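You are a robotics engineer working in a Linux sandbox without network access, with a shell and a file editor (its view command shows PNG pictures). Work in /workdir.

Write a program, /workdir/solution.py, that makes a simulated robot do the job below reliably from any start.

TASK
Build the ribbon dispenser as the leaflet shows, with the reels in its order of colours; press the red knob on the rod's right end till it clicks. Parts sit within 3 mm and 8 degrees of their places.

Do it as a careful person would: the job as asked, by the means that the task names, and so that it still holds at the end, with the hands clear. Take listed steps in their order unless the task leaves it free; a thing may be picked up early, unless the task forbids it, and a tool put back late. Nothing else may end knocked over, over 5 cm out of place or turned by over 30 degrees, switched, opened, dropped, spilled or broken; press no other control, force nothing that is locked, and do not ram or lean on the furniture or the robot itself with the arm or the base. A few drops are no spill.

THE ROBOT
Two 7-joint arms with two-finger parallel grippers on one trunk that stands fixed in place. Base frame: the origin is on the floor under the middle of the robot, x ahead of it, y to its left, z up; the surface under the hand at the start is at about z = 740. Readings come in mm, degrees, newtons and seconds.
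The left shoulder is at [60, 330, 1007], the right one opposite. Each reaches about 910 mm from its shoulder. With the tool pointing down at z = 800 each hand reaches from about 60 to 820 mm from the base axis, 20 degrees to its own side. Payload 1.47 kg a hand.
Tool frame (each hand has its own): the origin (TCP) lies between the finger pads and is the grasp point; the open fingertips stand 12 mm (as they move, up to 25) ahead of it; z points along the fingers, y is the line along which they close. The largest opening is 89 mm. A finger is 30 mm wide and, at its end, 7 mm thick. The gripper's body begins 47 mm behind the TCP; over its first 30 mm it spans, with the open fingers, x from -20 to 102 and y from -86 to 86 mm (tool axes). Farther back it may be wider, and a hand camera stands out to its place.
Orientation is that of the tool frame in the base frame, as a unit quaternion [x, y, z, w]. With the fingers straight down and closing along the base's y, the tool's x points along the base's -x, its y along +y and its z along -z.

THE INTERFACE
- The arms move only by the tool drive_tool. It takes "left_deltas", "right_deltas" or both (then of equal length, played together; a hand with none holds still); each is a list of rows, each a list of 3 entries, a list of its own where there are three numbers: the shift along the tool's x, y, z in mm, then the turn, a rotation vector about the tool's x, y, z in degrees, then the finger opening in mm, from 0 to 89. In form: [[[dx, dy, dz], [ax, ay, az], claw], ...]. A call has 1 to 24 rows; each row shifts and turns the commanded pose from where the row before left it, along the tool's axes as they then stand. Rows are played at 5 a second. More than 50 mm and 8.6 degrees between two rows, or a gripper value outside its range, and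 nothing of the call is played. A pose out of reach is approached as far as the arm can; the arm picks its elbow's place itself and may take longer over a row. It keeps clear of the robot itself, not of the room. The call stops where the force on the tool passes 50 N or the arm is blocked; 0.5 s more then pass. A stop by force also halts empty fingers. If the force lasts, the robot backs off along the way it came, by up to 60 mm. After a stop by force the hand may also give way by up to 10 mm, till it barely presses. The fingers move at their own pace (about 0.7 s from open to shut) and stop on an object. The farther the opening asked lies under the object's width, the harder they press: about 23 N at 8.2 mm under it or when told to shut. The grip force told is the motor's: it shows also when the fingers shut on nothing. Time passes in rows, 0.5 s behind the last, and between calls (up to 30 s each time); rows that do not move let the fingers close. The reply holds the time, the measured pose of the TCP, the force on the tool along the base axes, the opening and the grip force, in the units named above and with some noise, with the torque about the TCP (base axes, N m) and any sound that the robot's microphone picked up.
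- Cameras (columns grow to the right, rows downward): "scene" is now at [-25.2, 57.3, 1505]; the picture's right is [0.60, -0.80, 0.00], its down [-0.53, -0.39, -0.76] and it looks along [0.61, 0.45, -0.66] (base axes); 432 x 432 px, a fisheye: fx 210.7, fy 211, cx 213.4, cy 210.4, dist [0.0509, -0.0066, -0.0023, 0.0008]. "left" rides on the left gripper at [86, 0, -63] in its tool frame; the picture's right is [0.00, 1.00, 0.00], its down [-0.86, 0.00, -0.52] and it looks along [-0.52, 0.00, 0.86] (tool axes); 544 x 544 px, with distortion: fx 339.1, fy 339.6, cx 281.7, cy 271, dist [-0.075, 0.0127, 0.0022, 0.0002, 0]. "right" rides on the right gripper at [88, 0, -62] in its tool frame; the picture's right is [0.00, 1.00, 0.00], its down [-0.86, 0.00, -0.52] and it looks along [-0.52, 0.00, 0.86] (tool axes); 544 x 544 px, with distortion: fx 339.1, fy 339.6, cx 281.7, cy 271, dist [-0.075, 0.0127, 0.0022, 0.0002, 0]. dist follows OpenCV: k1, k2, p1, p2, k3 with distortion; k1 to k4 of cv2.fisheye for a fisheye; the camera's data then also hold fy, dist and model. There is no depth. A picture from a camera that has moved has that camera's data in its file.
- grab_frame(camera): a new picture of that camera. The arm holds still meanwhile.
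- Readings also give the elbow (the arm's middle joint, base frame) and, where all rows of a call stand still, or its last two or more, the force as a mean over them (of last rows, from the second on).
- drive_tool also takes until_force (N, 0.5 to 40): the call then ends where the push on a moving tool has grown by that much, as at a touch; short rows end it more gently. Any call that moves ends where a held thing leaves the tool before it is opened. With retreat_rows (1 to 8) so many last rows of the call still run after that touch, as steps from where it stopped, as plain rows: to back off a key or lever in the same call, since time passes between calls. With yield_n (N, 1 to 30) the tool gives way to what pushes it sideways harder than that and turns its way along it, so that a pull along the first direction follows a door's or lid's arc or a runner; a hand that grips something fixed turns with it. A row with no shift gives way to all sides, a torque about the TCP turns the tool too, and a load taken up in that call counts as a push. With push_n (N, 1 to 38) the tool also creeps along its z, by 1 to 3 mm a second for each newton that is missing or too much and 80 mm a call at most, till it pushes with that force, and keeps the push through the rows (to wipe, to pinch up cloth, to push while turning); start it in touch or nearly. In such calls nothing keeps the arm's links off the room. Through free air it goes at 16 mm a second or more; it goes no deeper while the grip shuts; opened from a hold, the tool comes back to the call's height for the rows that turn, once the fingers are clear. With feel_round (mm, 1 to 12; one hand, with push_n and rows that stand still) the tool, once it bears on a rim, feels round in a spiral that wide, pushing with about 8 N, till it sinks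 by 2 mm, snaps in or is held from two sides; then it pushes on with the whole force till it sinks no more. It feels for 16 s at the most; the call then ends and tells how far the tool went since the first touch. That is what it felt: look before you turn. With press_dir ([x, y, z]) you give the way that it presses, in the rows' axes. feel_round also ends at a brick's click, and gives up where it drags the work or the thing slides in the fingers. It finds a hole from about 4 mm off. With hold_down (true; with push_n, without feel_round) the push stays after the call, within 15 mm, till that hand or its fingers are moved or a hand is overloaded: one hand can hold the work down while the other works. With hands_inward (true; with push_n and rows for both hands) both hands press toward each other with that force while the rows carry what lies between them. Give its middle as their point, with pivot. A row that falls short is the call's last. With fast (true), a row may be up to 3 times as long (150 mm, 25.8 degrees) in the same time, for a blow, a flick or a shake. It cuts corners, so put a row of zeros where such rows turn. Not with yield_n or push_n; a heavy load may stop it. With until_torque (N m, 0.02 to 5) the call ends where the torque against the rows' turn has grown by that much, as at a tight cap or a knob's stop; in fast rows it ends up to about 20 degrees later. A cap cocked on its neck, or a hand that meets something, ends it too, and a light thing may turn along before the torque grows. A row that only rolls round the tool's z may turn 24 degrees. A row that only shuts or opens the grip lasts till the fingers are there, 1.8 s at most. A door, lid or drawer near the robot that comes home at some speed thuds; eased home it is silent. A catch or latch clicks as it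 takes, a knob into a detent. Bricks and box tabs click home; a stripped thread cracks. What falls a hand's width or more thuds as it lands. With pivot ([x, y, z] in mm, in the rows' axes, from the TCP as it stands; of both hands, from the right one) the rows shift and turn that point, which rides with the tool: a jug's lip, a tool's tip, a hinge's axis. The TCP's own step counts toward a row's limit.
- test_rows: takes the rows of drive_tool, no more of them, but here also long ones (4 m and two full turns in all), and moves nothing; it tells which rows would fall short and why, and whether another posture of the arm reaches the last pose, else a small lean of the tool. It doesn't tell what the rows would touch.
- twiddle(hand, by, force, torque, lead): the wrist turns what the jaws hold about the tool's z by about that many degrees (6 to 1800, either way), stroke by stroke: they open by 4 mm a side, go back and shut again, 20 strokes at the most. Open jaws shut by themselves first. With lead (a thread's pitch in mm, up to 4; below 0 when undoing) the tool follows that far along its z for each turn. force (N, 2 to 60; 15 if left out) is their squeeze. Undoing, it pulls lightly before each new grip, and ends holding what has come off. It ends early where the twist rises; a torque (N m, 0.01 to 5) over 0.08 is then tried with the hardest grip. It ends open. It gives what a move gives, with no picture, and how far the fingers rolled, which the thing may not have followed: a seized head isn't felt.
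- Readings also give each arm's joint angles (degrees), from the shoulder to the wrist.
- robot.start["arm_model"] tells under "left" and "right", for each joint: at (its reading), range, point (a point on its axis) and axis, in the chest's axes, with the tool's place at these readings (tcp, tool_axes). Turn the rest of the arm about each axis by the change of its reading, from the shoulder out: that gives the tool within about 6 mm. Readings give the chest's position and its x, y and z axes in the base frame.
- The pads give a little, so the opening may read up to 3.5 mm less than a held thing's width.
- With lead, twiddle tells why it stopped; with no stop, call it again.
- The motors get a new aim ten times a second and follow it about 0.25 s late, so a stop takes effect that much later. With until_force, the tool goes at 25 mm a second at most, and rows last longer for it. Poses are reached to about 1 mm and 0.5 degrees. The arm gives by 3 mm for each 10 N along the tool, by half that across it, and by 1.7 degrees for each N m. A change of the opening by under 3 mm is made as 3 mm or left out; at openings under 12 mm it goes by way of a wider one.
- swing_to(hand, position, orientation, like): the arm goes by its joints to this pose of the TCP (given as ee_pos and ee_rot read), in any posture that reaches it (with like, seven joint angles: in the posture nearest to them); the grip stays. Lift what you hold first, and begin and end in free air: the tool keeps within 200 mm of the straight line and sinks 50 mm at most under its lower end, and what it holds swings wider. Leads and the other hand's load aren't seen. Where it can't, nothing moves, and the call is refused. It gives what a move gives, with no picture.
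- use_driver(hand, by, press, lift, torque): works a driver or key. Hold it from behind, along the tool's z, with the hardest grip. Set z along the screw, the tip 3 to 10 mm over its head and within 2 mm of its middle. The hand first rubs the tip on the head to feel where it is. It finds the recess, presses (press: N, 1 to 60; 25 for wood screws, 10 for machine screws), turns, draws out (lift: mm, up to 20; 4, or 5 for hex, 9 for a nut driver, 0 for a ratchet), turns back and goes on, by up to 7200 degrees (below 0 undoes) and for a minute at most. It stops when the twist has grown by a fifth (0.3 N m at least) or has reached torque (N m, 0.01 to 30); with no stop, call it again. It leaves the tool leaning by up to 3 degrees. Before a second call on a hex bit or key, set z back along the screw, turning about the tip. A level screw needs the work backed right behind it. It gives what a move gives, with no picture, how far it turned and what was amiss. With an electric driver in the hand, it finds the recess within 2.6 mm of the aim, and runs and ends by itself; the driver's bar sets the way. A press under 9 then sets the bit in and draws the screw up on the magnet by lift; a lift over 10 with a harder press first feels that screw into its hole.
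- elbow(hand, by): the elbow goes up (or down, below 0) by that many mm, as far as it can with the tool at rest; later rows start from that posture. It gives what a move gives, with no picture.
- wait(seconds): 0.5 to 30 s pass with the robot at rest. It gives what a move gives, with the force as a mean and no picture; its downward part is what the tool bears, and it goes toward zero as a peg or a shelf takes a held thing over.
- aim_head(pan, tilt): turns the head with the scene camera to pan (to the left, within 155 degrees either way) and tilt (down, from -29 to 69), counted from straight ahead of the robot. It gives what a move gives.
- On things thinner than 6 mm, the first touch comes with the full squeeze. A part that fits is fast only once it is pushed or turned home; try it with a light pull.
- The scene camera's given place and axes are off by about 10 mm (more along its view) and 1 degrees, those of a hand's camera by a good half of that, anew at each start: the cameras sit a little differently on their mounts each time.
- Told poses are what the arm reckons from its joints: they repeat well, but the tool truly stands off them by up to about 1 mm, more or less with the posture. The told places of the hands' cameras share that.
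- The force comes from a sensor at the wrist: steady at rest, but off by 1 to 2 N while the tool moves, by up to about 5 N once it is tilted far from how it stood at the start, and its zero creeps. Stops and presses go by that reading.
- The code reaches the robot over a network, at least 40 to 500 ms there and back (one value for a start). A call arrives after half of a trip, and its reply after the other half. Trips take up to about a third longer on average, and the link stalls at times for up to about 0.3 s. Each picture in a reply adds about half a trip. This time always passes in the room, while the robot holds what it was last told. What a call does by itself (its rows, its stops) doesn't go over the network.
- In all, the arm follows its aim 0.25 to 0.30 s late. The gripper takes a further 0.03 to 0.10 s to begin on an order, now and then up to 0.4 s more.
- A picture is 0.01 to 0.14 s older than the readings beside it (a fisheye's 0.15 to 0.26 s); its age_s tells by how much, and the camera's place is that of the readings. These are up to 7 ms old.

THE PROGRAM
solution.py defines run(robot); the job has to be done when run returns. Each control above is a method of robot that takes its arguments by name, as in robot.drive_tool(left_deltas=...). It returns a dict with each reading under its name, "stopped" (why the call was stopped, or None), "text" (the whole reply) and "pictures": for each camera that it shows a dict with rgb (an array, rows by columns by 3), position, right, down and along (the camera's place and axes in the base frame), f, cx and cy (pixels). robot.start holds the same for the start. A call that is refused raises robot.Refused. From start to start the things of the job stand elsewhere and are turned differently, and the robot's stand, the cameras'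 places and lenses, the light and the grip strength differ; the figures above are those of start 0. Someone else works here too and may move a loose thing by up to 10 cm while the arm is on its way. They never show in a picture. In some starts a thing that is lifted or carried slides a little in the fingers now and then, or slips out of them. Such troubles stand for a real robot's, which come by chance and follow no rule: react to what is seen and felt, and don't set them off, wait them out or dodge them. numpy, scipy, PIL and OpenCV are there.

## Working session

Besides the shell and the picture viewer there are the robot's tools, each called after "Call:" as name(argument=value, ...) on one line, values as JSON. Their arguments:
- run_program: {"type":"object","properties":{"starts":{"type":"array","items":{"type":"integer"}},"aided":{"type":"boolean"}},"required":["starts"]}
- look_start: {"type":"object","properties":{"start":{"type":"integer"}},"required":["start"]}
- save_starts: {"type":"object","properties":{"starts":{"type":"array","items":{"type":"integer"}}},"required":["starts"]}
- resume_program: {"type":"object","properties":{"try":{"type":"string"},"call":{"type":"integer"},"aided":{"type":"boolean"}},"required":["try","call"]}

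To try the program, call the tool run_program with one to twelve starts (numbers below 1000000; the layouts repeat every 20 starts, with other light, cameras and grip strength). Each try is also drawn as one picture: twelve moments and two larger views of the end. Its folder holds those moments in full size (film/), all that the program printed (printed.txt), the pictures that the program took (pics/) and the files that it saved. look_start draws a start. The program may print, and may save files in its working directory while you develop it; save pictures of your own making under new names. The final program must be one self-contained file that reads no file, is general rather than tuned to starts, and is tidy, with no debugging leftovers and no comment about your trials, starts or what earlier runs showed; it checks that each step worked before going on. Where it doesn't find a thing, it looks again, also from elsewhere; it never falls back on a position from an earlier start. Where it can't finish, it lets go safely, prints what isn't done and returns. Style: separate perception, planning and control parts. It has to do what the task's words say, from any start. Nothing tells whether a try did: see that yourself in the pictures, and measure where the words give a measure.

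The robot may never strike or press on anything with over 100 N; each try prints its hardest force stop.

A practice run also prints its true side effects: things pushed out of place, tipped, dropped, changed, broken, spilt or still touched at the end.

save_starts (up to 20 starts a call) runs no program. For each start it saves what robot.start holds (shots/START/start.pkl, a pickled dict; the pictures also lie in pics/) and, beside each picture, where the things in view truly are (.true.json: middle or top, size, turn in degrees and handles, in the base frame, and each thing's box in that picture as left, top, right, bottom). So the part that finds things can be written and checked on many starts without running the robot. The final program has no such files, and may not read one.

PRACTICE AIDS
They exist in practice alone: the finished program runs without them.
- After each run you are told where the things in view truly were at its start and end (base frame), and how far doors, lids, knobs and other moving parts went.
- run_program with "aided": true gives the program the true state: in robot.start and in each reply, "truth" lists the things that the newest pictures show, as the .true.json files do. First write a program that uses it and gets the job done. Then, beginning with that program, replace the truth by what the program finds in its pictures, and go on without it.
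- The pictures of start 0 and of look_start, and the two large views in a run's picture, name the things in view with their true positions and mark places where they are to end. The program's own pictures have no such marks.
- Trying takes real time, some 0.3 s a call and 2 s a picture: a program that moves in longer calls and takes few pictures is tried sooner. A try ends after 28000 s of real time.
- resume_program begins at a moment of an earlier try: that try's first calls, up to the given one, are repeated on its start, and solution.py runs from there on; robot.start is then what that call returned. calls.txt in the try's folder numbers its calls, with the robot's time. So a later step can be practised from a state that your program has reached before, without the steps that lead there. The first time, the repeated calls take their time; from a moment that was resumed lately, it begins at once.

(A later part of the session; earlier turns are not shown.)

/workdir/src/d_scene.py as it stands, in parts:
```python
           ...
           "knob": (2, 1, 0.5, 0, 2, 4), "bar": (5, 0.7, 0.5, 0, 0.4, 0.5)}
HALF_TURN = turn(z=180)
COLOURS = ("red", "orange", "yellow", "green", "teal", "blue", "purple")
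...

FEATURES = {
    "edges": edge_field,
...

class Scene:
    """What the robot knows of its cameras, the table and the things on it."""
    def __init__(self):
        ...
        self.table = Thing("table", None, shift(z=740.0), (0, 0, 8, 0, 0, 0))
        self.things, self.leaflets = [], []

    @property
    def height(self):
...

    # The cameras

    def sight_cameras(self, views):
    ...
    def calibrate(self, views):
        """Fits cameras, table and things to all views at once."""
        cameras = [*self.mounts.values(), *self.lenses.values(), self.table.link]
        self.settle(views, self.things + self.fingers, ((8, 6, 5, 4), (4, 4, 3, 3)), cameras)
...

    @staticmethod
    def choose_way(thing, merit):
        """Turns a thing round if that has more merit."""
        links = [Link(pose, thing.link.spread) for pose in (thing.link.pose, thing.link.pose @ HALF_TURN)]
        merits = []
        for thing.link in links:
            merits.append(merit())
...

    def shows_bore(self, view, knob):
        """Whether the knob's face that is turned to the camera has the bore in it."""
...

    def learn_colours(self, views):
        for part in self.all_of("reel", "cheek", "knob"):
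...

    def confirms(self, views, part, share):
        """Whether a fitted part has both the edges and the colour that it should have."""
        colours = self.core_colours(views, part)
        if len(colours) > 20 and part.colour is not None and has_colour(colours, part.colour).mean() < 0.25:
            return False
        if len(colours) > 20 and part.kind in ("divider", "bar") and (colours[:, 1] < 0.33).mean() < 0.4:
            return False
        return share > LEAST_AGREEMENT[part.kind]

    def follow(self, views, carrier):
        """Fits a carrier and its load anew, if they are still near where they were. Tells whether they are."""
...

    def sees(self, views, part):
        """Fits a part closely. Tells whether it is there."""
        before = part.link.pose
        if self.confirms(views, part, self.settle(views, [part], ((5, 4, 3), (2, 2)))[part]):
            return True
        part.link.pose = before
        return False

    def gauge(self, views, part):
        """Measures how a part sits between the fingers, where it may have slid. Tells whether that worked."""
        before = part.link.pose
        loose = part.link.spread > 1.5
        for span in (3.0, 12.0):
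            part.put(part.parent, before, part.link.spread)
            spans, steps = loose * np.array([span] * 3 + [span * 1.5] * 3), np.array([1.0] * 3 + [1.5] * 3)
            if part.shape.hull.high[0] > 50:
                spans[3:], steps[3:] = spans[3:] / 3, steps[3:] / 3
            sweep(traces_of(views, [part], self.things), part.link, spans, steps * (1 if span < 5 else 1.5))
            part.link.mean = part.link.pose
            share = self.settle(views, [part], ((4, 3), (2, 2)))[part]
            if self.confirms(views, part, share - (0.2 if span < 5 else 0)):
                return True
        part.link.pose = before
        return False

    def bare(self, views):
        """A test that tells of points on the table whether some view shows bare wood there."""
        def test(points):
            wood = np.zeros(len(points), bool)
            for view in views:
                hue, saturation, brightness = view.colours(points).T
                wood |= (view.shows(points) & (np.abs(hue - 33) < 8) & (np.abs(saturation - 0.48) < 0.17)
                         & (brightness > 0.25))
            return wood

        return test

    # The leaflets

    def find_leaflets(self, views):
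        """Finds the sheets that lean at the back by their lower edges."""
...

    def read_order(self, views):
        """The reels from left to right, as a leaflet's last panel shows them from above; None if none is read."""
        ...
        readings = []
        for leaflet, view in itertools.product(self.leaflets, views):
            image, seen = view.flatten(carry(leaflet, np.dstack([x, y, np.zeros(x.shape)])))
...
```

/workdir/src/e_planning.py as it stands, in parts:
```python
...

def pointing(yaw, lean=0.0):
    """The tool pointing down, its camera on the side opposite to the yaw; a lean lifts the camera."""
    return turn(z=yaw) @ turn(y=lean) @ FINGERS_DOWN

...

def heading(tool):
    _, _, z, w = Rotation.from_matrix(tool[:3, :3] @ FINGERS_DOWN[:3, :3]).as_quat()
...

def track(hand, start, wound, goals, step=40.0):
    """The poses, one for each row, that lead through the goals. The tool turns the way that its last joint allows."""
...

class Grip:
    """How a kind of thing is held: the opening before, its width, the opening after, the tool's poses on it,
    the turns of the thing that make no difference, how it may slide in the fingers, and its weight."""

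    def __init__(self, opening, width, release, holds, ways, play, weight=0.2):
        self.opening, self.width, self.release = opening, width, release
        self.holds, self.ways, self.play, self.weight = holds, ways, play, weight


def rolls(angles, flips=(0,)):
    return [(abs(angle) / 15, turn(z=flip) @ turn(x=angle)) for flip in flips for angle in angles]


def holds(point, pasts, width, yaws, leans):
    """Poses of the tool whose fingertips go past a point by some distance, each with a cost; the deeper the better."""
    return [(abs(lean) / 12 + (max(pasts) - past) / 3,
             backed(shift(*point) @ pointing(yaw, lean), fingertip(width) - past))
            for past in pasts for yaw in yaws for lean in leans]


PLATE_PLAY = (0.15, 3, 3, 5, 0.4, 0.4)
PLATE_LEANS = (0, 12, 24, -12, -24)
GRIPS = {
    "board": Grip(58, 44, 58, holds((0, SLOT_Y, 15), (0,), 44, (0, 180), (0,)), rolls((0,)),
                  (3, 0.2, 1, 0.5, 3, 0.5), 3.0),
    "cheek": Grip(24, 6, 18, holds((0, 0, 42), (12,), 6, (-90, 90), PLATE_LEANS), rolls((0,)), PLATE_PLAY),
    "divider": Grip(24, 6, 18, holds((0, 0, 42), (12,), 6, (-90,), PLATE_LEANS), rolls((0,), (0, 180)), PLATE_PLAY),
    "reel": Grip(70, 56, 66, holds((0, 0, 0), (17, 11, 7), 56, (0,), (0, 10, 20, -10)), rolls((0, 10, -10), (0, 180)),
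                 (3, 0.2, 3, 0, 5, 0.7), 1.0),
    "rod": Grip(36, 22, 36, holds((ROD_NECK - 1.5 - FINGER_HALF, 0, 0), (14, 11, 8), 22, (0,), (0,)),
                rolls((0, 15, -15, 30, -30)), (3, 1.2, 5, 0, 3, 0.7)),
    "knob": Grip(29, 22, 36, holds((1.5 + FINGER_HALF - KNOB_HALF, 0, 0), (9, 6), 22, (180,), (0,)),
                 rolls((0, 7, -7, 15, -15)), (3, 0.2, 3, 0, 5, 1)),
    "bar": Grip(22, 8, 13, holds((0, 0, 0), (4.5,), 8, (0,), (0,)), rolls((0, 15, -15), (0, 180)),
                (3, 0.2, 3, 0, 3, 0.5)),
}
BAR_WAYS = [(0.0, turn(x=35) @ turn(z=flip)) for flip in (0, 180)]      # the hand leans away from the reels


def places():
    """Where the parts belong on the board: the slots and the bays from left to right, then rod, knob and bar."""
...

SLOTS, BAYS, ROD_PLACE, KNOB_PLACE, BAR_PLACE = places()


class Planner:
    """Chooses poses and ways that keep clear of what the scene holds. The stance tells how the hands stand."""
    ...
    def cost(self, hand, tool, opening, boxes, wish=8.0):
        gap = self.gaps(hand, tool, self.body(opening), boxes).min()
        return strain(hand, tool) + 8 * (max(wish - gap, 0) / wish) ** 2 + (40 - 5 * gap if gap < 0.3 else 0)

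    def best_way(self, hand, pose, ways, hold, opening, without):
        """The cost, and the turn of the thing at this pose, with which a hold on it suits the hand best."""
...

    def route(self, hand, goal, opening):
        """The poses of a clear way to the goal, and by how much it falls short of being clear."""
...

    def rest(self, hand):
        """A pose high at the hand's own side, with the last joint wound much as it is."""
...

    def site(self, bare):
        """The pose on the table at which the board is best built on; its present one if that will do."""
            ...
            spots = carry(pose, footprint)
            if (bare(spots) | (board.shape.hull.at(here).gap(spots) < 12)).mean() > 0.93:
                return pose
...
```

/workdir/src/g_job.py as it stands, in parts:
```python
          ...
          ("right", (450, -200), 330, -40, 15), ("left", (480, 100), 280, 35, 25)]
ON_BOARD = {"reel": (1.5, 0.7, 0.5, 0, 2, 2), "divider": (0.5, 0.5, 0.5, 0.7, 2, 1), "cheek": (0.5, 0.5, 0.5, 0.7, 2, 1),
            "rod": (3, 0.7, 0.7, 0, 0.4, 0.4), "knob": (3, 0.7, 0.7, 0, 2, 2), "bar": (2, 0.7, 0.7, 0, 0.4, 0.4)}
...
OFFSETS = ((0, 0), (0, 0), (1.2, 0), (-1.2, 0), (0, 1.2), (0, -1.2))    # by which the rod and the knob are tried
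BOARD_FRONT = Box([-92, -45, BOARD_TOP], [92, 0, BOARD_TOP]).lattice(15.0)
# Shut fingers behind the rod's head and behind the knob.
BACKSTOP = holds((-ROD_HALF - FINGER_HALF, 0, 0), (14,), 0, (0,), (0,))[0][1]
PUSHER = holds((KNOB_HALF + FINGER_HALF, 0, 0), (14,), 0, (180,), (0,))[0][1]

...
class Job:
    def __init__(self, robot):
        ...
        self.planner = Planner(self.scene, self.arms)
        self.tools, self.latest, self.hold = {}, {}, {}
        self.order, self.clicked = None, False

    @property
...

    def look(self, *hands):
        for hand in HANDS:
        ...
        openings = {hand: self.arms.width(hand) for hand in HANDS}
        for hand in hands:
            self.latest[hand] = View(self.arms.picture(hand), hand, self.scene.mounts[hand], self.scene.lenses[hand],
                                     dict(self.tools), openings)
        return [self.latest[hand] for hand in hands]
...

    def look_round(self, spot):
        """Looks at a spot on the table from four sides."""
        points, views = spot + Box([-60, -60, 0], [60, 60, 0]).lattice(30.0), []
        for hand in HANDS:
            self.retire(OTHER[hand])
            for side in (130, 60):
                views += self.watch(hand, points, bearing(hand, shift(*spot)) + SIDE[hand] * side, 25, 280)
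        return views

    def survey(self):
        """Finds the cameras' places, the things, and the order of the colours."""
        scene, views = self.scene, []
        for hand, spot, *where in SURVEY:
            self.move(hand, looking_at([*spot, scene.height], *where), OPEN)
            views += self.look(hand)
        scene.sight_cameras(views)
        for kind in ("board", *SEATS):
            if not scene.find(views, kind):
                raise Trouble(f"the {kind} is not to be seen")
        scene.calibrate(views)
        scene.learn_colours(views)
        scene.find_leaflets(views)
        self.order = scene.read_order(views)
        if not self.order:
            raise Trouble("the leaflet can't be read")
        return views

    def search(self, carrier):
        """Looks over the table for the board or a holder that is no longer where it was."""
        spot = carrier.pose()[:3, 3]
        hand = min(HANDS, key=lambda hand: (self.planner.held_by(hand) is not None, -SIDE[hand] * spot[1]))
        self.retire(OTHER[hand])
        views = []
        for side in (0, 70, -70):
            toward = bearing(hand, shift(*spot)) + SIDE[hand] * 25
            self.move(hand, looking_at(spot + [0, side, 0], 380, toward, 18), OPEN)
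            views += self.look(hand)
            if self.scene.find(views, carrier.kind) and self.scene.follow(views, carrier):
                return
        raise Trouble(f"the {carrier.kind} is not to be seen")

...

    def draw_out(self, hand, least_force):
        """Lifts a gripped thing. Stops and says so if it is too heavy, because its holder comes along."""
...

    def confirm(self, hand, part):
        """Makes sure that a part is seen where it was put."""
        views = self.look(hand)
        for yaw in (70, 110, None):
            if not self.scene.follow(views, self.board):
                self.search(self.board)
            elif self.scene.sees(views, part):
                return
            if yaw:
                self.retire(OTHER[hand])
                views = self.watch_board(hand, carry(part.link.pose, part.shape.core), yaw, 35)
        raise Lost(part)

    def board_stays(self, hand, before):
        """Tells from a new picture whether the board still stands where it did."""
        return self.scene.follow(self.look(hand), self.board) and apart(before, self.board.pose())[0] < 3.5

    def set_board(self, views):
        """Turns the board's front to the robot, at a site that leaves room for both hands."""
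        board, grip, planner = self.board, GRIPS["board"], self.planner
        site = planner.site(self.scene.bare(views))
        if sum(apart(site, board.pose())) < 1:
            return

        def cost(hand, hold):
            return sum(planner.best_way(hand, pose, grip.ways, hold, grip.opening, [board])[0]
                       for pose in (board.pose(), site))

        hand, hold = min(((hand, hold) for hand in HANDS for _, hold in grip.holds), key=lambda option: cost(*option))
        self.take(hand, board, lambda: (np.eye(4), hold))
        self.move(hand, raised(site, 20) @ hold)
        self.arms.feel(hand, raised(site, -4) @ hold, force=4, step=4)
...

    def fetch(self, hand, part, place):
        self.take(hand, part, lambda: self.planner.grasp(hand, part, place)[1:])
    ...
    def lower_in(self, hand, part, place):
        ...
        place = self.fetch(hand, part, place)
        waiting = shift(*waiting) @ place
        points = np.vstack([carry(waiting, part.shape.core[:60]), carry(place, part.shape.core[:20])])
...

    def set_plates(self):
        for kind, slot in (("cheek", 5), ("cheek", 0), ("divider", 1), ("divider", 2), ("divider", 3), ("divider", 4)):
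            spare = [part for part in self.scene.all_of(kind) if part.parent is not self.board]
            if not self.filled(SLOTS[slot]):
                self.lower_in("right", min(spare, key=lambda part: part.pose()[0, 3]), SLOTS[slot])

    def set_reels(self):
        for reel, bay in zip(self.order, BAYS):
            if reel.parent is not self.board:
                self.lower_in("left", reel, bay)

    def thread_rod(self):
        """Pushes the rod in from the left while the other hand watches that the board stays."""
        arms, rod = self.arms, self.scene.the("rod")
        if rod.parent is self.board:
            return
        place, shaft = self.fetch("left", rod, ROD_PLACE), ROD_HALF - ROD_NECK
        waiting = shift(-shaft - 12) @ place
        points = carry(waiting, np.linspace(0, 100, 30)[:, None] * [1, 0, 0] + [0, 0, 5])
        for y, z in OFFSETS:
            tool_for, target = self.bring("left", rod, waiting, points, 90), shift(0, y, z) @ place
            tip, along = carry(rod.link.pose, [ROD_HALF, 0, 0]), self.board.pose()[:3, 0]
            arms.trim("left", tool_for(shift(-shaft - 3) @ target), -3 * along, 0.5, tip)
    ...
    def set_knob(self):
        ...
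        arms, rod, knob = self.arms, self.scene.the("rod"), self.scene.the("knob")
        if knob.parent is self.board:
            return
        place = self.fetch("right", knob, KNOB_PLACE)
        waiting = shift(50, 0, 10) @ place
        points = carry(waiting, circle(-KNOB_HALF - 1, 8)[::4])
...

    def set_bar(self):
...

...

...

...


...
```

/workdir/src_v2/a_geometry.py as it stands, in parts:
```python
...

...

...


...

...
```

View /workdir/pics/a.png

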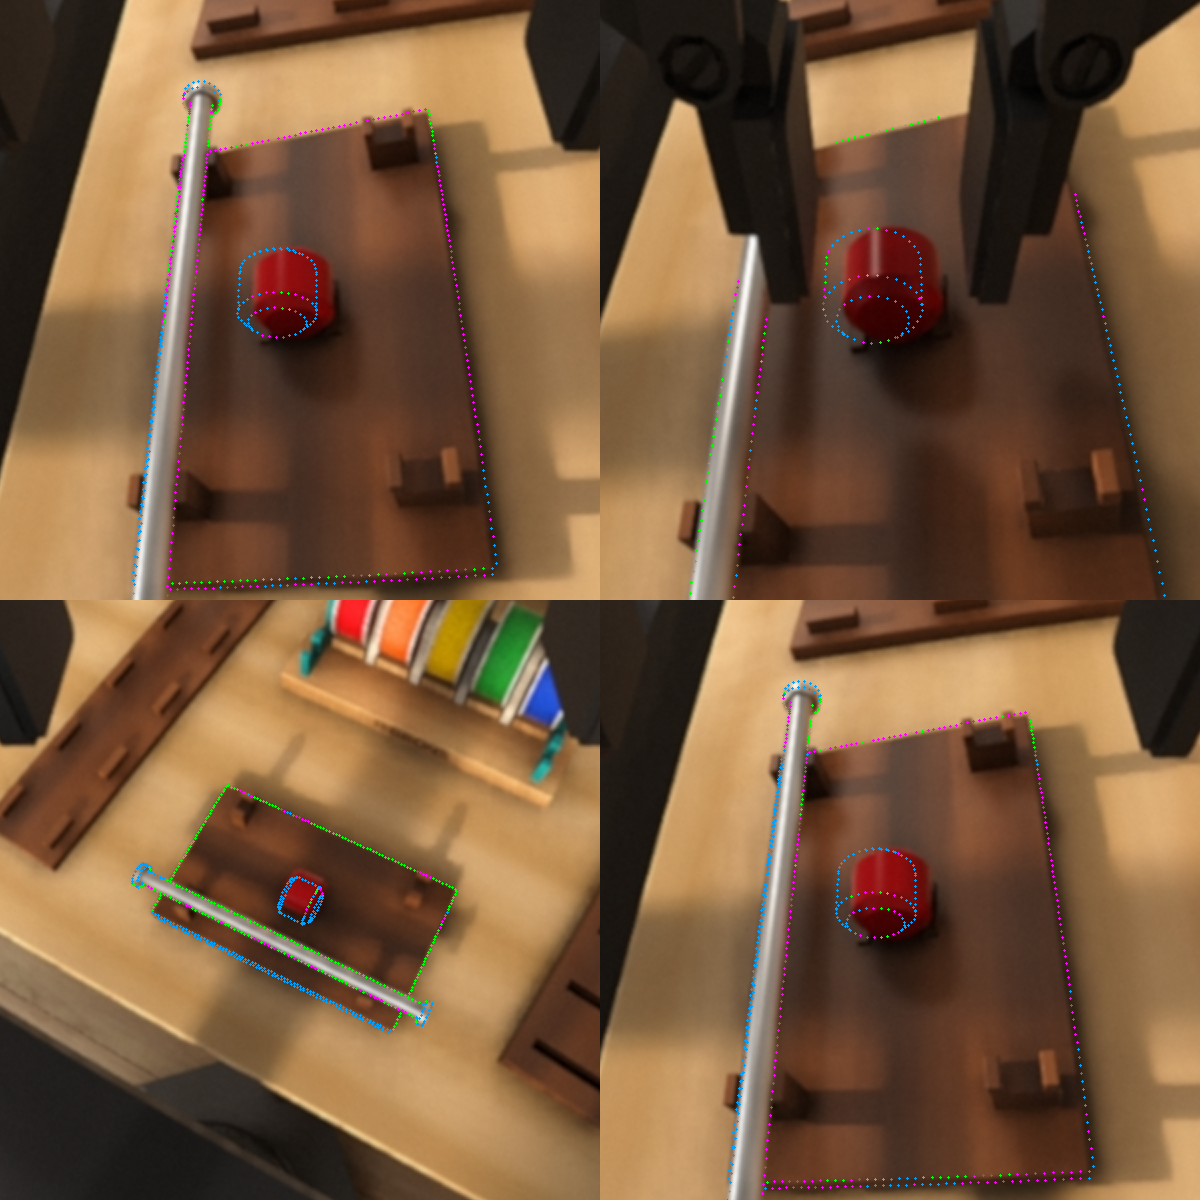

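```bash
cd /workdir; rm -rf src_v3; cp -r src src_v3; cat > dev/e1.py <<'E'
exec(open('/workdir/dev/ed.py').read())
# ---------------- geometry
sub(A,'''def untwist(pose):''','''def twists(sixes):
    poses = np.tile(np.eye(4), (len(sixes), 1, 1))
    poses[:, :3, :3], poses[:, :3, 3] = Rotation.from_rotvec(sixes[:, 3:], degrees=True).as_matrix(), sixes[:, :3]
    return poses


def untwist(pose):''')
sub(A,'''def carry(pose, points):
    return np.asarray(points, float) @ pose[:3, :3].T + pose[:3, 3]
''','''def carry(pose, points):
    return np.asarray(points, float) @ pose[:3, :3].T + pose[:3, 3]


def carry_all(poses, points):
    return points @ np.swapaxes(poses[..., :3, :3], -1, -2) + poses[..., None, :3, 3]


def rolled(poses, toward):
    """The poses turned about their x axes, till their z axes point as nearly as they can this way."""
    out = poses.copy()
    out[..., :3, 1] = unit(np.cross(toward + 1e-6, poses[..., :3, 0]))
    out[..., :3, 2] = np.cross(poses[..., :3, 0], out[..., :3, 1])
    return out
''')
# ---------------- sight
sub(C,'''        turned = np.swapaxes(poses[..., :3, :3], -1, -2)
        points = self.points @ turned + poses[..., None, :3, 3]
        pixels = self.view.project(points)
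        along = unit(self.view.project(points + 0.2 * self.tangents @ turned) - pixels)
''','''        points = carry_all(poses, self.points)
        pixels = self.view.project(points)
        along = unit(self.view.project(carry_all(poses, self.points + 0.2 * self.tangents)) - pixels)
''')
sub(C,'''    moves = np.tile(np.eye(4), (len(sixes), 1, 1))
    moves[:, :3, :3], moves[:, :3, 3] = Rotation.from_rotvec(sixes[:, 3:], degrees=True).as_matrix(), sixes[:, :3]
    support =''','''    moves = twists(sixes)
    support =''')
# ---------------- scene
sub(D,'''HALF_TURN = turn(z=180)''','''LOOSE = (2, 2, 2, 3, 3, 3)
HALF_TURN = turn(z=180)''')
sub(D,'''FEATURES = {''','''def suits(colour, part):
    """Whether the part could have this colour. The rod's wood is a little redder than the table's."""
    if part.colour:
        return has_colour(colour, part.colour)
    if part.kind == "rod":
        return (np.abs(colour[..., 0] - 26) < 4) & (np.abs(colour[..., 1] - 0.57) < 0.12) & (colour[..., 2] > 0.35)
    return (colour[..., 1] < 0.3) & (colour[..., 2] > 0.2)


FEATURES = {''')
sub(D,'''class Scene:''','''class Clue(Trace):
    """What a view shows of a lost part: its colour, and edges, as far as the other things don't account for them."""

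    def __init__(self, view, part, others):
        self.view, self.shape = copy.copy(view), part.shape
        points, tangents = part.shape.edges(300 * UP)
        few = np.linspace(0, len(points) - 1, 70).astype(int)
        self.points, self.tangents = points[few], tangents[few]
        self.edges, self.colour = view.field.copy(), suits(hsv(view.balanced), part).astype(np.float32)
        for trace in traces_of([view], others, others):
            for pixel in np.round(trace.project()[1]).astype(int).tolist():
                cv2.circle(self.edges, pixel, 3, (0, 0), -1)
            if trace.thing.colour == part.colour and trace.thing.kind in IN_SEAT:
                cv2.fillConvexPoly(self.colour, cv2.convexHull(trace.project()[1].astype(np.int32)), 0)

    def score(self, poses, scale):
        """How well the part would suit the picture at each of the poses, give or take so many mm."""
        if self.shape.flanks:
            poses = rolled(poses, self.view.eye - poses[:, :3, 3])
        self.view.field = cv2.GaussianBlur(self.edges, (0, 0), scale / 2) * (1 + scale / 5)
        colour = cv2.GaussianBlur(self.colour, (0, 0), scale / 2)
        return (pick(colour, self.view.project(carry_all(poses, self.shape.core[:40]))).mean(axis=1)
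                + 2 * self.support(poses).mean(axis=1))


def strew(shape, points, chance):
    """Poses in which the shape covers the points: most of them level, on a face or upright, the rest anyhow."""
    count = len(points)
    sixes = np.zeros((count, 6))
    sixes[:, 4] = chance.choice([0, 90, -90] if shape.hull.high[0] < 50 else [0], count)
    poses = twists(chance.uniform(-180, 180, (count, 1)) * [0, 0, 0, 0, 0, 1]) @ twists(sixes)
    poses[::3, :3, :3] = Rotation.from_quat(chance.normal(size=(len(poses[::3]), 4))).as_matrix()
    poses[:, :3, 3] = points - np.einsum("nij,nj->ni", poses[:, :3, :3], chance.choice(shape.core, count))
    return poses


def hunt(clues, points, floor):
    """The poses that suit the clues best. Guesses through the points are bettered by trial, in ever finer steps."""
    shape, chance = clues[0].shape, np.random.default_rng(0)
    middle, size = shift(*shape.middle), np.linalg.norm(shape.hull.high - shape.middle)

    def judge(poses, scale):
        poses[:, 2, 3] += np.maximum(floor - carry_all(poses, clues[0].points)[..., 2].min(axis=1), 0)
        return sum(clue.score(poses, scale) for clue in clues)

    poses = strew(shape, chance.choice(points, 12000), chance)
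    scores = judge(poses, 8)
    for scale, count in ((8, 200), (6, 150), (5, 100), (4, 80), (3, 60), (3, 50), (2, 40), (2, 30), (1.5, 30), (1, 30)):
        poses = poses[np.argsort(-scores)[:count]]
        steps = chance.normal(size=(count, 40, 6)) * scale * np.repeat([0.6, 45 / size], 3)
        steps *= chance.choice([0, 0.5, 1, 4], steps.shape, p=[0.35, 0.3, 0.27, 0.08])
        steps[:, 0], steps[:, 1:4] = 0, 180 * np.eye(6)[3:]
        trials = poses[:, None] @ middle @ twists(steps.reshape(-1, 6)).reshape(count, -1, 4, 4) @ inverse(middle)
        scores = judge(trials.reshape(-1, 4, 4), scale).reshape(count, -1)
        poses, scores = trials[np.arange(count), scores.argmax(axis=1)], scores.max(axis=1)
    return poses[np.argsort(-scores)]


class Scene:''')
sub(D,'''        self.things, self.leaflets = [], []
''','''        self.things, self.leaflets = [], []
        self.first_views = []
''')
sub(D,'''        cameras = [*self.mounts''','''        self.first_views = views
        cameras = [*self.mounts''')
block(D,'    def confirms(','    def follow(','''    def confirms(self, views, part, share):
        """Whether a fitted part has both the edges and the colour that it should have."""
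        colours = self.core_colours(views, part)
        if len(colours) > 20 and part.kind not in ("board", "rod") and suits(colours, part).mean() < 0.25:
            return False
        return share > LEAST_AGREEMENT[part.kind]

''')
block(D,'    def sees(','    def bare(','''    def sees(self, views, part):
        """Fits a part closely, and if that fails a little farther off. Tells whether it is there."""
        before = part.link
        part.link = copy.copy(before)
        if self.confirms(views, part, self.settle(views, [part], ((5, 4, 3), (2, 2)))[part]):
            return True
        part.link = copy.copy(before)
        level = np.sqrt(np.maximum(1 - part.pose(views[0].tools)[2, :3] ** 2, 0))
        sweep(traces_of(views, [part], self.things), part.link, np.r_[6 * level, 0, 0, 0], (0.8, 0.8, 0.8, 1, 1, 1))
        part.link.mean = part.link.pose
        if self.confirms(views, part, self.settle(views, [part], ((3, 2), (2, 2)))[part] - 0.1):
            return True
        part.link = before
        return False

    def gauge(self, views, part):
        """Measures how a part sits between the fingers, where it may have slid. Tells whether that worked."""
        before, loose, tries = part.link, part.link.spread > 1.5, []
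        down = -part.pose(views[0].tools)[2, :3]
        for span, sunk in ((3.0, 0), (9.0, 6), (9.0, 18)):
            part.put(part.parent, before.pose @ shift(*sunk * down * loose[:3]), before.spread)
            spans, steps = loose * np.array([span] * 3 + [span * 1.7] * 3), np.array([1.0] * 3 + [1.5] * 3)
            if part.shape.hull.high[0] > 50:
                spans[3:], steps[3:] = spans[3:] / 3, steps[3:] / 3
            sweep(traces_of(views, [part], self.things), part.link, spans, steps * (1.3 if sunk else 1))
            part.link.mean = part.link.pose
            share = self.settle(views, [part], ((4, 3), (2, 2)))[part]
            if not sunk and self.confirms(views, part, share - 0.25):
                return True
            if self.confirms(views, part, share):
                tries.append((share - (0.03 if sunk else 0), part.link))
        part.link = max(tries, key=lambda entry: entry[0], default=(0, before))[1]
        return bool(tries)

    def fresh_colour(self, clues, part, spot, reach):
        """Points about a spot at which the views show a part's colour, where the first views did not."""
        def share(points, masks):
            pixels = [view.project(points.reshape(-1, 100, 3)) for view, _ in masks]
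            hits = sum(pick(mask, at) for (_, mask), at in zip(masks, pixels))
            seen = sum(pick(np.ones_like(mask), at) for (_, mask), at in zip(masks, pixels))
            return (hits / np.maximum(seen, 2.5)).ravel()

        chance = np.random.default_rng(0)
        points = chance.normal(size=(300000, 3)) * [reach, reach, 25]
        points = np.column_stack([spot[:2] + points[:, :2], self.height + np.abs(points[:, 2])])
        now = share(points, [(clue.view, clue.colour) for clue in clues])
        best = np.argsort(-now)[:20000]
        points, now = points[best], now[best]
        before = share(points, [(view, suits(hsv(view.balanced), part).astype(np.float32)) for view in self.first_views])
        for carrier in self.all_of(*SEATS):
            before[carrier.shape.hull.at(carrier.pose()).gap(points * [1, 1, 0] + self.height * UP) < 25] = 0
        return points[np.argsort(before - now)[:500]]

    def seek(self, views, part, spot, reach):
        """Looks for a part that may lie anyhow, about so far from a spot. Leaves it at the likeliest pose, and tells
        whether that is sure."""
        others = [thing for thing in self.things if thing is not part]
        clues = [Clue(view, part, others) for view in views]
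        tries, tried = [], []
        for pose in hunt(clues, self.fresh_colour(clues, part, spot, reach), self.height):
            core = carry(pose, part.shape.core)
            if len(tried) < 6 and all(known.query(core)[0].max() > 4 for known in tried):
                tried.append(cKDTree(core))
                part.put(self.table, inverse(self.table.pose()) @ pose, LOOSE)
                near = self.best_views(views, part, 4)
                share = self.settle(near, [part], ((4, 3), (3, 2, 2)))[part]
                merit = np.mean([clue.score(part.pose()[None], 1.0) for clue in clues])
                tries.append((share + merit, self.confirms(near, part, share - 0.12), part.link.pose))
        _, sure, pose = max(tries, key=lambda entry: entry[0])
        part.put(self.table, rolled(pose, UP) if part.shape.flanks else pose, LOOSE)
        return sure

''')
block(D,'    def bare(','    # The leaflets','''    def bare(self, points):
        """Whether one of the first views showed bare wood at these points on the table."""
        wood = np.zeros(len(points), bool)
        for view in self.first_views:
            hue, saturation, brightness = view.colours(points).T
            wood |= (view.shows(points) & (np.abs(hue - 33) < 8) & (np.abs(saturation - 0.48) < 0.17)
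                     & (brightness > 0.25))
        return wood

''')
# ---------------- planning
block(E,'class Grip:','def places():','''class Grip:
    """How a kind of thing is held: the opening before, its width, the opening after, the tool's poses on it with
    their costs, the turns of the thing that make no difference, how it may slide in the fingers, and its weight."""

    def __init__(self, opening, width, release, holds, ways, play=LOOSE, weight=0.2):
        self.opening, self.width, self.release = opening, width, release
        self.holds = sorted(holds, key=lambda option: option[0])
        self.ways, self.play, self.weight = np.array(ways), play, weight


def holds(point, pasts, width, yaws, leans=(0,), side=np.eye(4), extra=0.0):
    """Poses of the tool whose fingertips go past a point by some distance, each with a cost; the deeper the better.
    The tool comes from above, or from where side turns that."""
    return [(extra + abs(lean) / 40 + (max(pasts) - past) / 2,
             backed(shift(*point) @ side @ pointing(yaw, lean), fingertip(width) - past))
            for past in pasts for yaw in yaws for lean in leans]


AS_IS = [np.eye(4)]
EITHER_FACE = [np.eye(4), HALF_TURN]
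ROLLED = [turn(x=angle) for angle in np.arange(0, 360, 7.5)]
ROLLED_EITHER_END = ROLLED + [HALF_TURN @ way for way in ROLLED]
PLATE_PLAY = (0.15, 3, 3, 5, 0.4, 0.4)
PLATE_LEANS = (0, 12, 24, 36, -12, -24, -36)
ROD_HEAD = (ROD_NECK - 1.5 - FINGER_HALF, 0, 0)
KNOB_BACK = (1.5 + FINGER_HALF - KNOB_HALF, 0, 0)
GRIPS = {
    "board": Grip(58, 44, 58, holds((0, SLOT_Y, 15), (0,), 44, (0, 180)), AS_IS, weight=3.0),
    "cheek": Grip(24, 6, 18, holds((0, 0, 42), (20, 16, 12, 4), 6, (-90, 90), PLATE_LEANS), AS_IS, PLATE_PLAY),
    "divider": Grip(24, 6, 18, holds((0, 0, 42), (20, 16, 12, 4), 6, (-90,), PLATE_LEANS), EITHER_FACE, PLATE_PLAY),
    "reel": Grip(70, 56, 66, holds((0, 0, 0), (22, 17, 12, 7), 56, (0,), (0, 10, 20, -10, -20)), ROLLED_EITHER_END,
                 (3, 0.2, 3, 0, 5, 0.7), 1.0),
    "rod": Grip(36, 22, 36, holds(ROD_HEAD, (20, 14, 9), 22, (0,)) + holds(ROD_HEAD, (14, 9), 22, (180,), extra=10),
                ROLLED, (3, 1.2, 5, 0, 3, 0.7)),
    "knob": Grip(29, 22, 36, holds(KNOB_BACK, (9, 6), 22, (180,)) + holds(KNOB_BACK, (9, 6), 22, (0,), extra=8)
                 + holds(np.add(KNOB_BACK, (7, 0, 0)), (6,), 22, (0, 180), extra=12), ROLLED, (3, 0.2, 3, 0, 5, 1)),
    "bar": Grip(22, 8, 13, holds((0, 0, 0), (4.5,), 8, (0,)), ROLLED_EITHER_END, (3, 0.2, 3, 0, 3, 0.5)),
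}
BAR_WAYS = np.array([turn(x=35) @ way for way in EITHER_FACE])      # the hand leans away from the reels

# Grips for a part that lies badly. They leave room for the other hand to take it over.
FACE, BACK = turn(y=90), turn(y=-90)
PLATE_FOOT = [hold for angle in range(60, 301, 30) for hold in holds((0, 0, 7), (7,), 6, (-90, 90), side=turn(x=angle))]
RESCUES = {
    "cheek": [Grip(OPEN, 74, OPEN, holds((0, -15, 12), (2, 0.5), 74, (180,), side=FACE)
                   + holds((0, -15, 12), (2, 0.5), 74, (0,), side=BACK), AS_IS),
              Grip(24, 6, 24, PLATE_FOOT, AS_IS)],
    "divider": [Grip(58, 44, 58, holds((0, 0, 7), (2, 0.5), 44, (180,), side=FACE), EITHER_FACE),
                Grip(24, 6, 24, PLATE_FOOT, AS_IS)],
    "reel": [Grip(70, 56, 66, holds((0, 0, 0), (7, 0), 56, (0,), side=FACE), ROLLED_EITHER_END[::2], weight=1.0)],
    "rod": [Grip(24, 8, 24, holds((45, 0, 0), (3.5,), 8, (180,)), ROLLED)],
    "knob": [Grip(32, 22, 30, holds((0, 0, 0), (-3,), 22, (0,), side=BACK), ROLLED[::2])],
    "bar": [],
}


''')
block(E,'    def best_way(','    def route(','''    def best_way(self, hand, pose, ways, hold, opening, boxes, bound=np.inf):
        """The cost, and the turn of the thing at this pose, with which a hold on it suits the hand best."""
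        tools, best = pose @ ways @ hold, (bound, None)
        for i in np.argsort(tools[:, 2, 2]):
            price = tilt(tools[i]) / 15
            if tilt(tools[i]) > MOST_TILT or price >= best[0]:
                break
            if price + strain(hand, tools[i]) < best[0]:
                price += self.cost(hand, tools[i], opening, boxes)
                if price < best[0]:
                    price += 0.5 * self.cost(hand, backed(tools[i], 60), opening, boxes)
                best = min(best, (price, ways[i]), key=lambda option: option[0])
        return best

    def take_way(self, hand, part, grip, hold, bound=np.inf):
        """The same for taking a part. The fingertips advance as they shut."""
        shut = backed(hold, min(fingertip(grip.opening) - fingertip(grip.width), 0))
        return self.best_way(hand, part.pose(), grip.ways, shut, grip.opening, self.fixtures([part]), bound)

    def place_way(self, hand, part, place, hold, bound=np.inf):
        grip = GRIPS[part.kind]
        ways, without = grip.ways, [part]
        if part.kind == "bar":
            ways, without = BAR_WAYS, [part] + self.scene.all_of("reel")
        pose = self.scene.the("board").pose() @ place
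        return self.best_way(hand, pose, ways, hold, grip.release, self.fixtures(without), bound)

    def grasp(self, hand, part, place=None, bound=HOPELESS):
        """The cost, the grip, the turn of the part and the hold on it that suit both taking and placing it; with no
        place, for handing it on."""
        best = (bound, None, None, None)
        for grip in RESCUES[part.kind] if place is None else [GRIPS[part.kind]]:
            for price, hold in grip.holds:
                cost, way = self.take_way(hand, part, grip, hold, best[0] - price)
                if way is not None and place is not None:
                    price += self.place_way(hand, part, place, hold, best[0] - price - cost)[0] + 1e-6
                if way is not None and price + cost < best[0]:
                    best = (price + cost, grip, way, hold)
        return best

    def meetings(self, giver, opening, part, place):
        """Ways to hand a part on, the best first: the giver's pose, the taker's turn of the part and its hold."""
        taker, grip, first = OTHER[giver], GRIPS[part.kind], inverse(part.link.pose)
        boxes = [box.at(first) for width in (self.stance.width(giver), opening) for box in hand_boxes(width)]
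        body, options = self.body(grip.opening), []
        for price, hold in grip.holds:
            price += self.place_way(taker, part, place, hold, 20.0)[0]
            for way in grip.ways[::max(1, len(grip.ways) // 24)] if price < 20 else []:
                second = way @ hold
                gap = min(box.gap(carry(second, body)).min() for box in boxes)
                if gap < 1 or angle_between(first[:3, 2], second[:3, 2]) > 2 * MOST_TILT:
                    continue
                across = backed(second, 150)[:3, 3] - backed(first, 150)[:3, 3]
                between = frame(part.shape.middle, across, first[:3, 2] + second[:3, 2])
                for yaw in range(-60, 61, 20):
                    pose = frame(MEETING + self.scene.height * UP, turn(z=yaw)[:3, 1] * SIDE[taker], -UP) @ inverse(between)
                    cost = (price + closeness(gap, 10) + abs(yaw) / 20 + abs(tilt(pose @ first) - 45) / 15
                            + strain(giver, pose @ first) + strain(taker, pose @ second))
                    options.append((cost, pose @ first, way, hold))
        return [option[1:] for option in sorted(options, key=lambda option: option[0])]

    def clear_spot(self, hand):
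        """The tool's pose for setting down what it holds on bare table nearby."""
        tool, body = self.stance.aim[hand], self.body(self.stance.width(hand), self.held_by(hand))
        tool = raised(tool, self.scene.height - carry(tool, body)[:, 2].min())
        boxes = self.fixtures()[1:] + self.arm_boxes(OTHER[hand])

        def cost(spot):
            under = carry(spot, self.held_by(hand).link.pose[:3, 3]) * [1, 1, 0] + self.scene.height * UP
            return (closeness(self.gaps(hand, spot, body, boxes).min(), 30) + strain(hand, spot) + apart(spot, tool)[0] / 50
                    + 50 * (1 - self.scene.bare(under + Box([-50, -50, 0], [50, 50, 0]).lattice(25.0)).mean()))

        return min((shift(x, y) @ tool for x in range(-200, 201, 40) for y in range(-200, 201, 40)), key=cost)

''')
sub(E,'''        gap = self.gaps(hand, tool, self.body(opening), boxes).min()
        return strain(hand, tool) + 8 * (max(wish - gap, 0) / wish) ** 2 + (40 - 5 * gap if gap < 0.3 else 0)
''','''        return strain(hand, tool) + closeness(self.gaps(hand, tool, self.body(opening), boxes).min(), wish)
''')
sub(E,'''def track(''','''def closeness(gap, wish):
    """A cost for a gap that is narrower than wished."""
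    return 8 * (max(wish - gap, 0) / wish) ** 2 + (40 - 5 * gap if gap < 0.3 else 0)


def track(''')
sub(E,'''def heading(tool):''','''def tilt(tool):
    return angle_between(tool[:3, 2], -UP)


def heading(tool):''')
sub(E,'''

def pointing(''','''MOST_TILT = 62.0                # of a tool that takes or places something
HOPELESS = 150.0                # a grasp that costs this much is not tried
MEETING = np.array([430.0, 0.0, 190.0])     # where a part is handed on, over the table


def pointing(''')
block(E,'    @staticmethod\n    def standoff','    def rest(','''    @staticmethod
    def standoff(part, hold, opening):
        """How far back from a hold on a part the fingertips are clear of it."""
        return max(fingertip(opening) - carry(inverse(hold), part.shape.skin)[:, 2].min(), 0.0) + 6

''')
sub(E,'def site(self, bare):','def site(self):')
sub(E,'(bare(spots) |','(self.scene.bare(spots) |')
# ---------------- job
sub(G,'''BOARD_FRONT =''','''# What it costs if this hand places a kind of part, and what handing a part on costs.
HANDEDNESS = {"cheek": {"right": 0, "left": 15}, "divider": {"right": 0, "left": 15}, "reel": {"left": 0, "right": 15},
              "rod": {"left": 0}, "knob": {"right": 0}, "bar": {"left": 0, "right": 0}}
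HANDING_ON = 25
BOARD_FRONT =''')
sub(G,'0, (0,), (0,))[0][1]','0, (0,))[0][1]'); sub(G,'0, (180,), (0,))[0][1]','0, (180,))[0][1]')
sub(G,'''        self.tools, self.latest, self.hold = {}, {}, {}
        self.order, self.clicked = None, False
''','''        self.tools, self.latest, self.hold = {}, {}, {}
        self.order, self.site, self.clicked = None, None, False
''')
block(G,'    def look(self','        for hand in hands:\n            self.latest','''    def stand(self):
        """The chains of links that lead to the tools as they now stand."""
        for hand in HANDS:
            if hand not in self.tools or sum(apart(self.tools[hand][0].pose, self.arms.pose(hand))) > 0.4:
                self.tools[hand] = [Link(self.arms.pose(hand)), Link(np.eye(4), TOOL_SLACK)]
        return dict(self.tools)

    def look(self, *hands):
        openings = {hand: self.arms.width(hand) for hand in HANDS}
''')
sub(G,'dict(self.tools), openings)','self.stand(), openings)')
block(G,'    def look_round(','    def draw_out(','''    def look_round(self, spot):
        """Looks at a spot on the table from four sides."""
        spot = np.r_[spot[:2], self.scene.height]
        points, views = spot + Box([-60, -60, 0], [60, 60, 0]).lattice(30.0), []
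        for hand in HANDS:
            self.retire(OTHER[hand])
            for side in (130, 55):
                views += self.watch(hand, points, bearing(hand, shift(*spot)) + SIDE[hand] * side, 28, 280)
        return views

    def look_over(self, aside=(0, 0), hands=HANDS):
        """Looks over the whole table."""
        views = []
        for hand, spot, *where in SURVEY:
            if hand in hands:
                self.travel(hand, looking_at([*np.add(spot, aside), self.scene.height], *where), OPEN)
                views += self.look(hand)
        return views

    def survey(self):
        """Finds the cameras' places, the things, and the order of the colours; if need be from other places."""
        for aside in ((0, 0), (35, -45), (-30, 45)):
            missing = self.scene.take_stock(self.look_over(aside))
            self.order = None if missing else self.scene.read_order()
            if self.order:
                return
        raise Trouble(f"the {missing} is not to be seen" if missing else "the leaflet can't be read")

    def search(self, carrier):
        """Looks over the table for the board or a holder that is no longer where it was."""
        spot, views = carrier.pose()[:3, 3], []
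        free = [hand for hand in HANDS if not self.planner.held_by(hand)]
        hand = max(free, key=lambda hand: SIDE[hand] * spot[1])
        self.retire(OTHER[hand])
        for side in (0, 70, -70, None):
            if side is None:
                views += self.look_over(hands=free)
            else:
                toward = bearing(hand, shift(*spot)) + SIDE[hand] * 25
                self.travel(hand, looking_at(spot + [0, side, 0], 380, toward, 18), OPEN)
                views += self.look(hand)
            if self.scene.find(views, carrier.kind):
                if self.scene.follow(self.scene.best_views(views, carrier, 3), carrier):
                    return
        raise Trouble(f"the {carrier.kind} is not to be seen")

    def recover(self, part):
        """Finds a thing that has fallen or is not where it was thought to be."""
        scene, hand = self.scene, part.parent
        spot = carry(part.pose(self.stand()), part.shape.middle)
        part.put(scene.table, shift(*spot[:2]) @ turn(z=yaw_of(part.pose(self.stand()))), ON_TABLE)
        if hand in HANDS:
            self.arms.set_claw(hand, 0)
            self.arms.glide(hand, [raised(self.arms.aim[hand], 50)])
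        if part is self.board:
            return self.search(part)
        for attempt in range(4):
            views = self.look_round(spot)
            self.check_carriers(views, spot)
            if scene.seek(views, part, spot, 60):
                return
            if attempt % 2 == 0:
                scene.seek(views + self.look_over((30 * attempt, 0)), part, spot, 220)
            spot = carry(part.pose(), part.shape.middle)
        raise Trouble(f"the {part.kind} is not to be seen")

    def check_carriers(self, views, spot):
        """Makes sure of where the board and the holders near a spot stand."""
        for carrier in self.scene.all_of("board", *SEATS):
            near = carrier.shape.hull.at(carrier.pose()).gap(np.r_[spot[:2], self.scene.height]) < 50
            if near and not self.scene.follow(self.scene.best_views(views, carrier, 2), carrier):
                self.search(carrier)

    # Taking and putting

    def take(self, hand, part, choose):
        """Grips a thing and lifts it. choose gives the grip, the turn of the thing and the hold on it."""
        arms = self.arms
        for attempt in range(ATTEMPTS):
            grip, way, hold = choose()
            if grip is None:
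                break
            if not self.reach(hand, part, way @ hold, grip.opening, wary=attempt % 2 == 0):
                continue
            start, unladen = arms.aim[hand], arms.force(hand)[2]
            if arms.grip(hand, grip.width):
                seat = part.parent, part.link.pose, part.link.spread
                part.put(hand, inverse(hold), grip.play)
                self.hold[hand] = hold
                if self.draw_out(hand, unladen - grip.weight):
                    if part is not self.board:
                        arms.glide(hand, [raised(arms.aim[hand], 16)], step=8)
                    return grip
                arms.glide(hand, [start], step=3)
                part.put(*seat)
            arms.set_claw(hand, grip.opening)
            arms.glide(hand, [backed(arms.aim[hand], 50)])
        raise Trouble(f"the {part.kind} can't be gripped")

    def reach(self, hand, part, hold, opening, wary):
        """Brings the open fingers to a hold on a thing, looking on the way whether it stays. Tells whether it got
        there. If it is not wary, it goes on also where the fingers keep it from seeing the thing."""
        arms, scene = self.arms, self.scene
        carrier = part if part is self.board else part.parent
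        seated = carrier in scene.things
        tool = part.pose(self.stand()) @ hold
        self.move(hand, backed(tool, HOVER), OPEN)
        for back, leeway in ((self.planner.standoff(part, hold, opening), 12), (3, 5), (0, 3)):
            views, planned, first = self.look(*(HANDS if part.in_hand() else [hand])), tool, back > 3
            if seated and not scene.follow(views, carrier) and first:
                self.search(carrier)
                return False
            if scene.sees(views, part):
                if part.kind == "knob" and first:
                    scene.tell_bore(self.latest[hand], part)
                tool = part.pose(self.stand()) @ hold
            elif first and not part.in_hand():
                raise Lost(part)
            elif first or wary:
                break
            if sum(apart(tool, planned)) > leeway:
                break
            arms.claw[hand] = opening
            if first:
                blocked = arms.glide(hand, [backed(tool, back)], step=8)
            elif back:
                blocked = arms.feel(hand, backed(tool, back), step=10)
            else:
                arms.trim(hand, tool, -3 * tool[:3, 2], within=0.5)
                blocked = arms.feel(hand, tool)
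                if not blocked:
                    return True
            if blocked:
                break
        arms.glide(hand, [backed(planned, HOVER)])
        return False

    def hand_on(self, giver, opening, part, place):
        """Passes a part to the other hand, which takes it as it is needed for its place."""
        arms, taker, grip = self.arms, OTHER[giver], GRIPS[part.kind]
        self.retire(taker)
        for attempt, (tool, way, hold) in enumerate(self.planner.meetings(giver, opening, part, place)[:2 * ATTEMPTS]):
            if not self.travel(giver, tool, 0) or not self.reach(taker, part, way @ hold, grip.opening, attempt == 0):
                continue
            if arms.grip(taker, grip.width):
                part.put(taker, inverse(hold), grip.play)
                self.hold[taker] = hold
                arms.set_claw(giver, opening)
                arms.glide(giver, [backed(arms.aim[giver], 60)], step=12)
                return self.retire(giver)
            arms.set_claw(taker, grip.opening)
            arms.glide(taker, [backed(arms.aim[taker], HOVER)])
        raise Trouble(f"the {part.kind} can't be handed on")

''')
block(G,'    def confirm(','    def board_stays(','''    def confirm(self, hand, part):
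        """Makes sure that a part is seen where it was put."""
        views, place = self.look(hand), part.link.mean
        for yaw in (70, 110, None):
            if not self.scene.follow(views, self.board):
                self.search(self.board)
            elif self.scene.sees(views, part) and self.in_place(part, place, along=3 if part.kind in APPROACH else 8):
                return
            if yaw:
                self.retire(OTHER[hand])
                views = self.watch_board(hand, carry(place, part.shape.core), yaw, 35)
        raise Lost(part)

    def in_place(self, part, place, along=3):
        """Whether a part is within 3 mm and 8 degrees of a place on the board; along the board, within so many mm."""
        for way in GRIPS[part.kind].ways:
            miss = untwist(inverse(self.board.pose() @ place @ way) @ part.pose())
            if np.linalg.norm(miss[:3] / [along, 3, 3]) < 1 and np.linalg.norm(miss[3:]) < 8:
                return True
        return False

    def done(self, part, place):
        """Whether a part is on the board at this place. One that has fallen into it counts."""
        if part.parent is self.scene.table and self.in_place(part, place, along=3 if part.kind in APPROACH else 30):
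            part.put(self.board, inverse(self.board.pose()) @ part.pose(), ON_BOARD[part.kind])
        return part.parent is self.board and apart(part.link.pose, place)[0] < (10 if part.kind in APPROACH else 40)

''')
block(G,'    def set_board(','        self.move(hand, raised(site, 20)','''    def set_board(self):
        """Turns the board's front to the robot, at a site that leaves room for both hands."""
        board, grip, planner = self.board, GRIPS["board"], self.planner
        if self.site is not None and sum(apart(self.site, board.pose())) < 20:
            return
        site = self.site = planner.site()
        if sum(apart(site, board.pose())) < 1:
            return
        boxes = planner.fixtures([board])
        hand, hold = min(((hand, hold) for hand in HANDS for _, hold in grip.holds), key=lambda option: sum(
            planner.best_way(option[0], pose, grip.ways, option[1], grip.opening, boxes)[0] for pose in (board.pose(), site)))
        self.take(hand, board, lambda: (grip, np.eye(4), hold))
''')
block(G,'    def fetch(','        waiting = shift(*waiting) @ place','''    def fetch(self, part, place):
        """Gets a part into a hand, by way of the other if need be. Returns the hand, and the place as it suits that."""
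        planner, hands = self.planner, HANDEDNESS[part.kind]
        plans = [(price, hand, hand, place) for hand, price in hands.items()]
        plans += [(HANDING_ON + price / 5, hand, OTHER[hand], None) for hand, price in hands.items()]
        least, chosen = HOPELESS, plans[0]
        for price, hand, first, goal in plans:
            cost, grip, _, _ = planner.grasp(first, part, goal, least - price)
            if grip:
                least, chosen = price + cost, (price, hand, first, goal)
        _, hand, first, goal = chosen
        grip = self.take(first, part, lambda: planner.grasp(first, part, goal)[1:])
        if first != hand:
            self.hand_on(first, grip.release, part, place)
        return hand, place @ planner.place_way(hand, part, place, self.hold[hand])[1]

    def lower_in(self, part, place):
        """Takes a part and lowers it into its place on the board."""
        waiting, side, gate, offsets = APPROACH[part.kind]
        hand, place = self.fetch(part, place)
''')
block(G,'    def set_plates(','        waiting = shift(-shaft - 12)','''    def set_plates(self):
        """Sets the cheeks, then the dividers. While the board's middle is free, it can be put back if it was moved."""
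        for kind, slot in PLATES:
            if not any(self.done(part, SLOTS[slot]) for part in self.scene.all_of(kind)):
                if len(self.scene.load(self.board)) < 3:
                    self.set_board()
                spare = [part for part in self.scene.all_of(kind) if part.parent is not self.board]
                self.lower_in(min(spare, key=lambda part: (part.parent is not self.scene.table, part.pose()[0, 3])),
                              SLOTS[slot])

    def set_reels(self):
        for reel, bay in zip(self.order, BAYS):
            if not self.done(reel, bay):
                self.lower_in(reel, bay)

    def thread_rod(self):
        """Pushes the rod in from the left while the other hand watches that the board stays."""
        arms, rod = self.arms, self.scene.the("rod")
        if self.done(rod, ROD_PLACE):
            return
        place, shaft = self.fetch(rod, ROD_PLACE)[1], ROD_HALF - ROD_NECK
''')
sub(G,'''        if knob.parent is self.board:
            return
        place = self.fetch("right", knob, KNOB_PLACE)
''','''        if self.done(knob, KNOB_PLACE):
            return
        place = self.fetch(knob, KNOB_PLACE)[1]
''')
sub(G,'''ON_BOARD = {''','''PLATES = (("cheek", 5), ("cheek", 0), ("divider", 1), ("divider", 2), ("divider", 3), ("divider", 4))
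ON_BOARD = {''')
block(G,'    def set_bar(',None,'''    def set_bar(self):
        if not self.done(self.scene.the("bar"), BAR_PLACE):
            self.lower_in(self.scene.the("bar"), BAR_PLACE)

    def inspect(self):
        """Looks at the dispenser from both sides, and makes sure that each part is in its place."""
        scene, views, parts = self.scene, [], self.scene.load(self.board)
        for hand in HANDS:
            self.retire(OTHER[hand])
            views += self.watch_board(hand, BOARD_FRONT + 30 * UP, 90 + SIDE[hand] * 35, 40)
        if not scene.follow(views, self.board):
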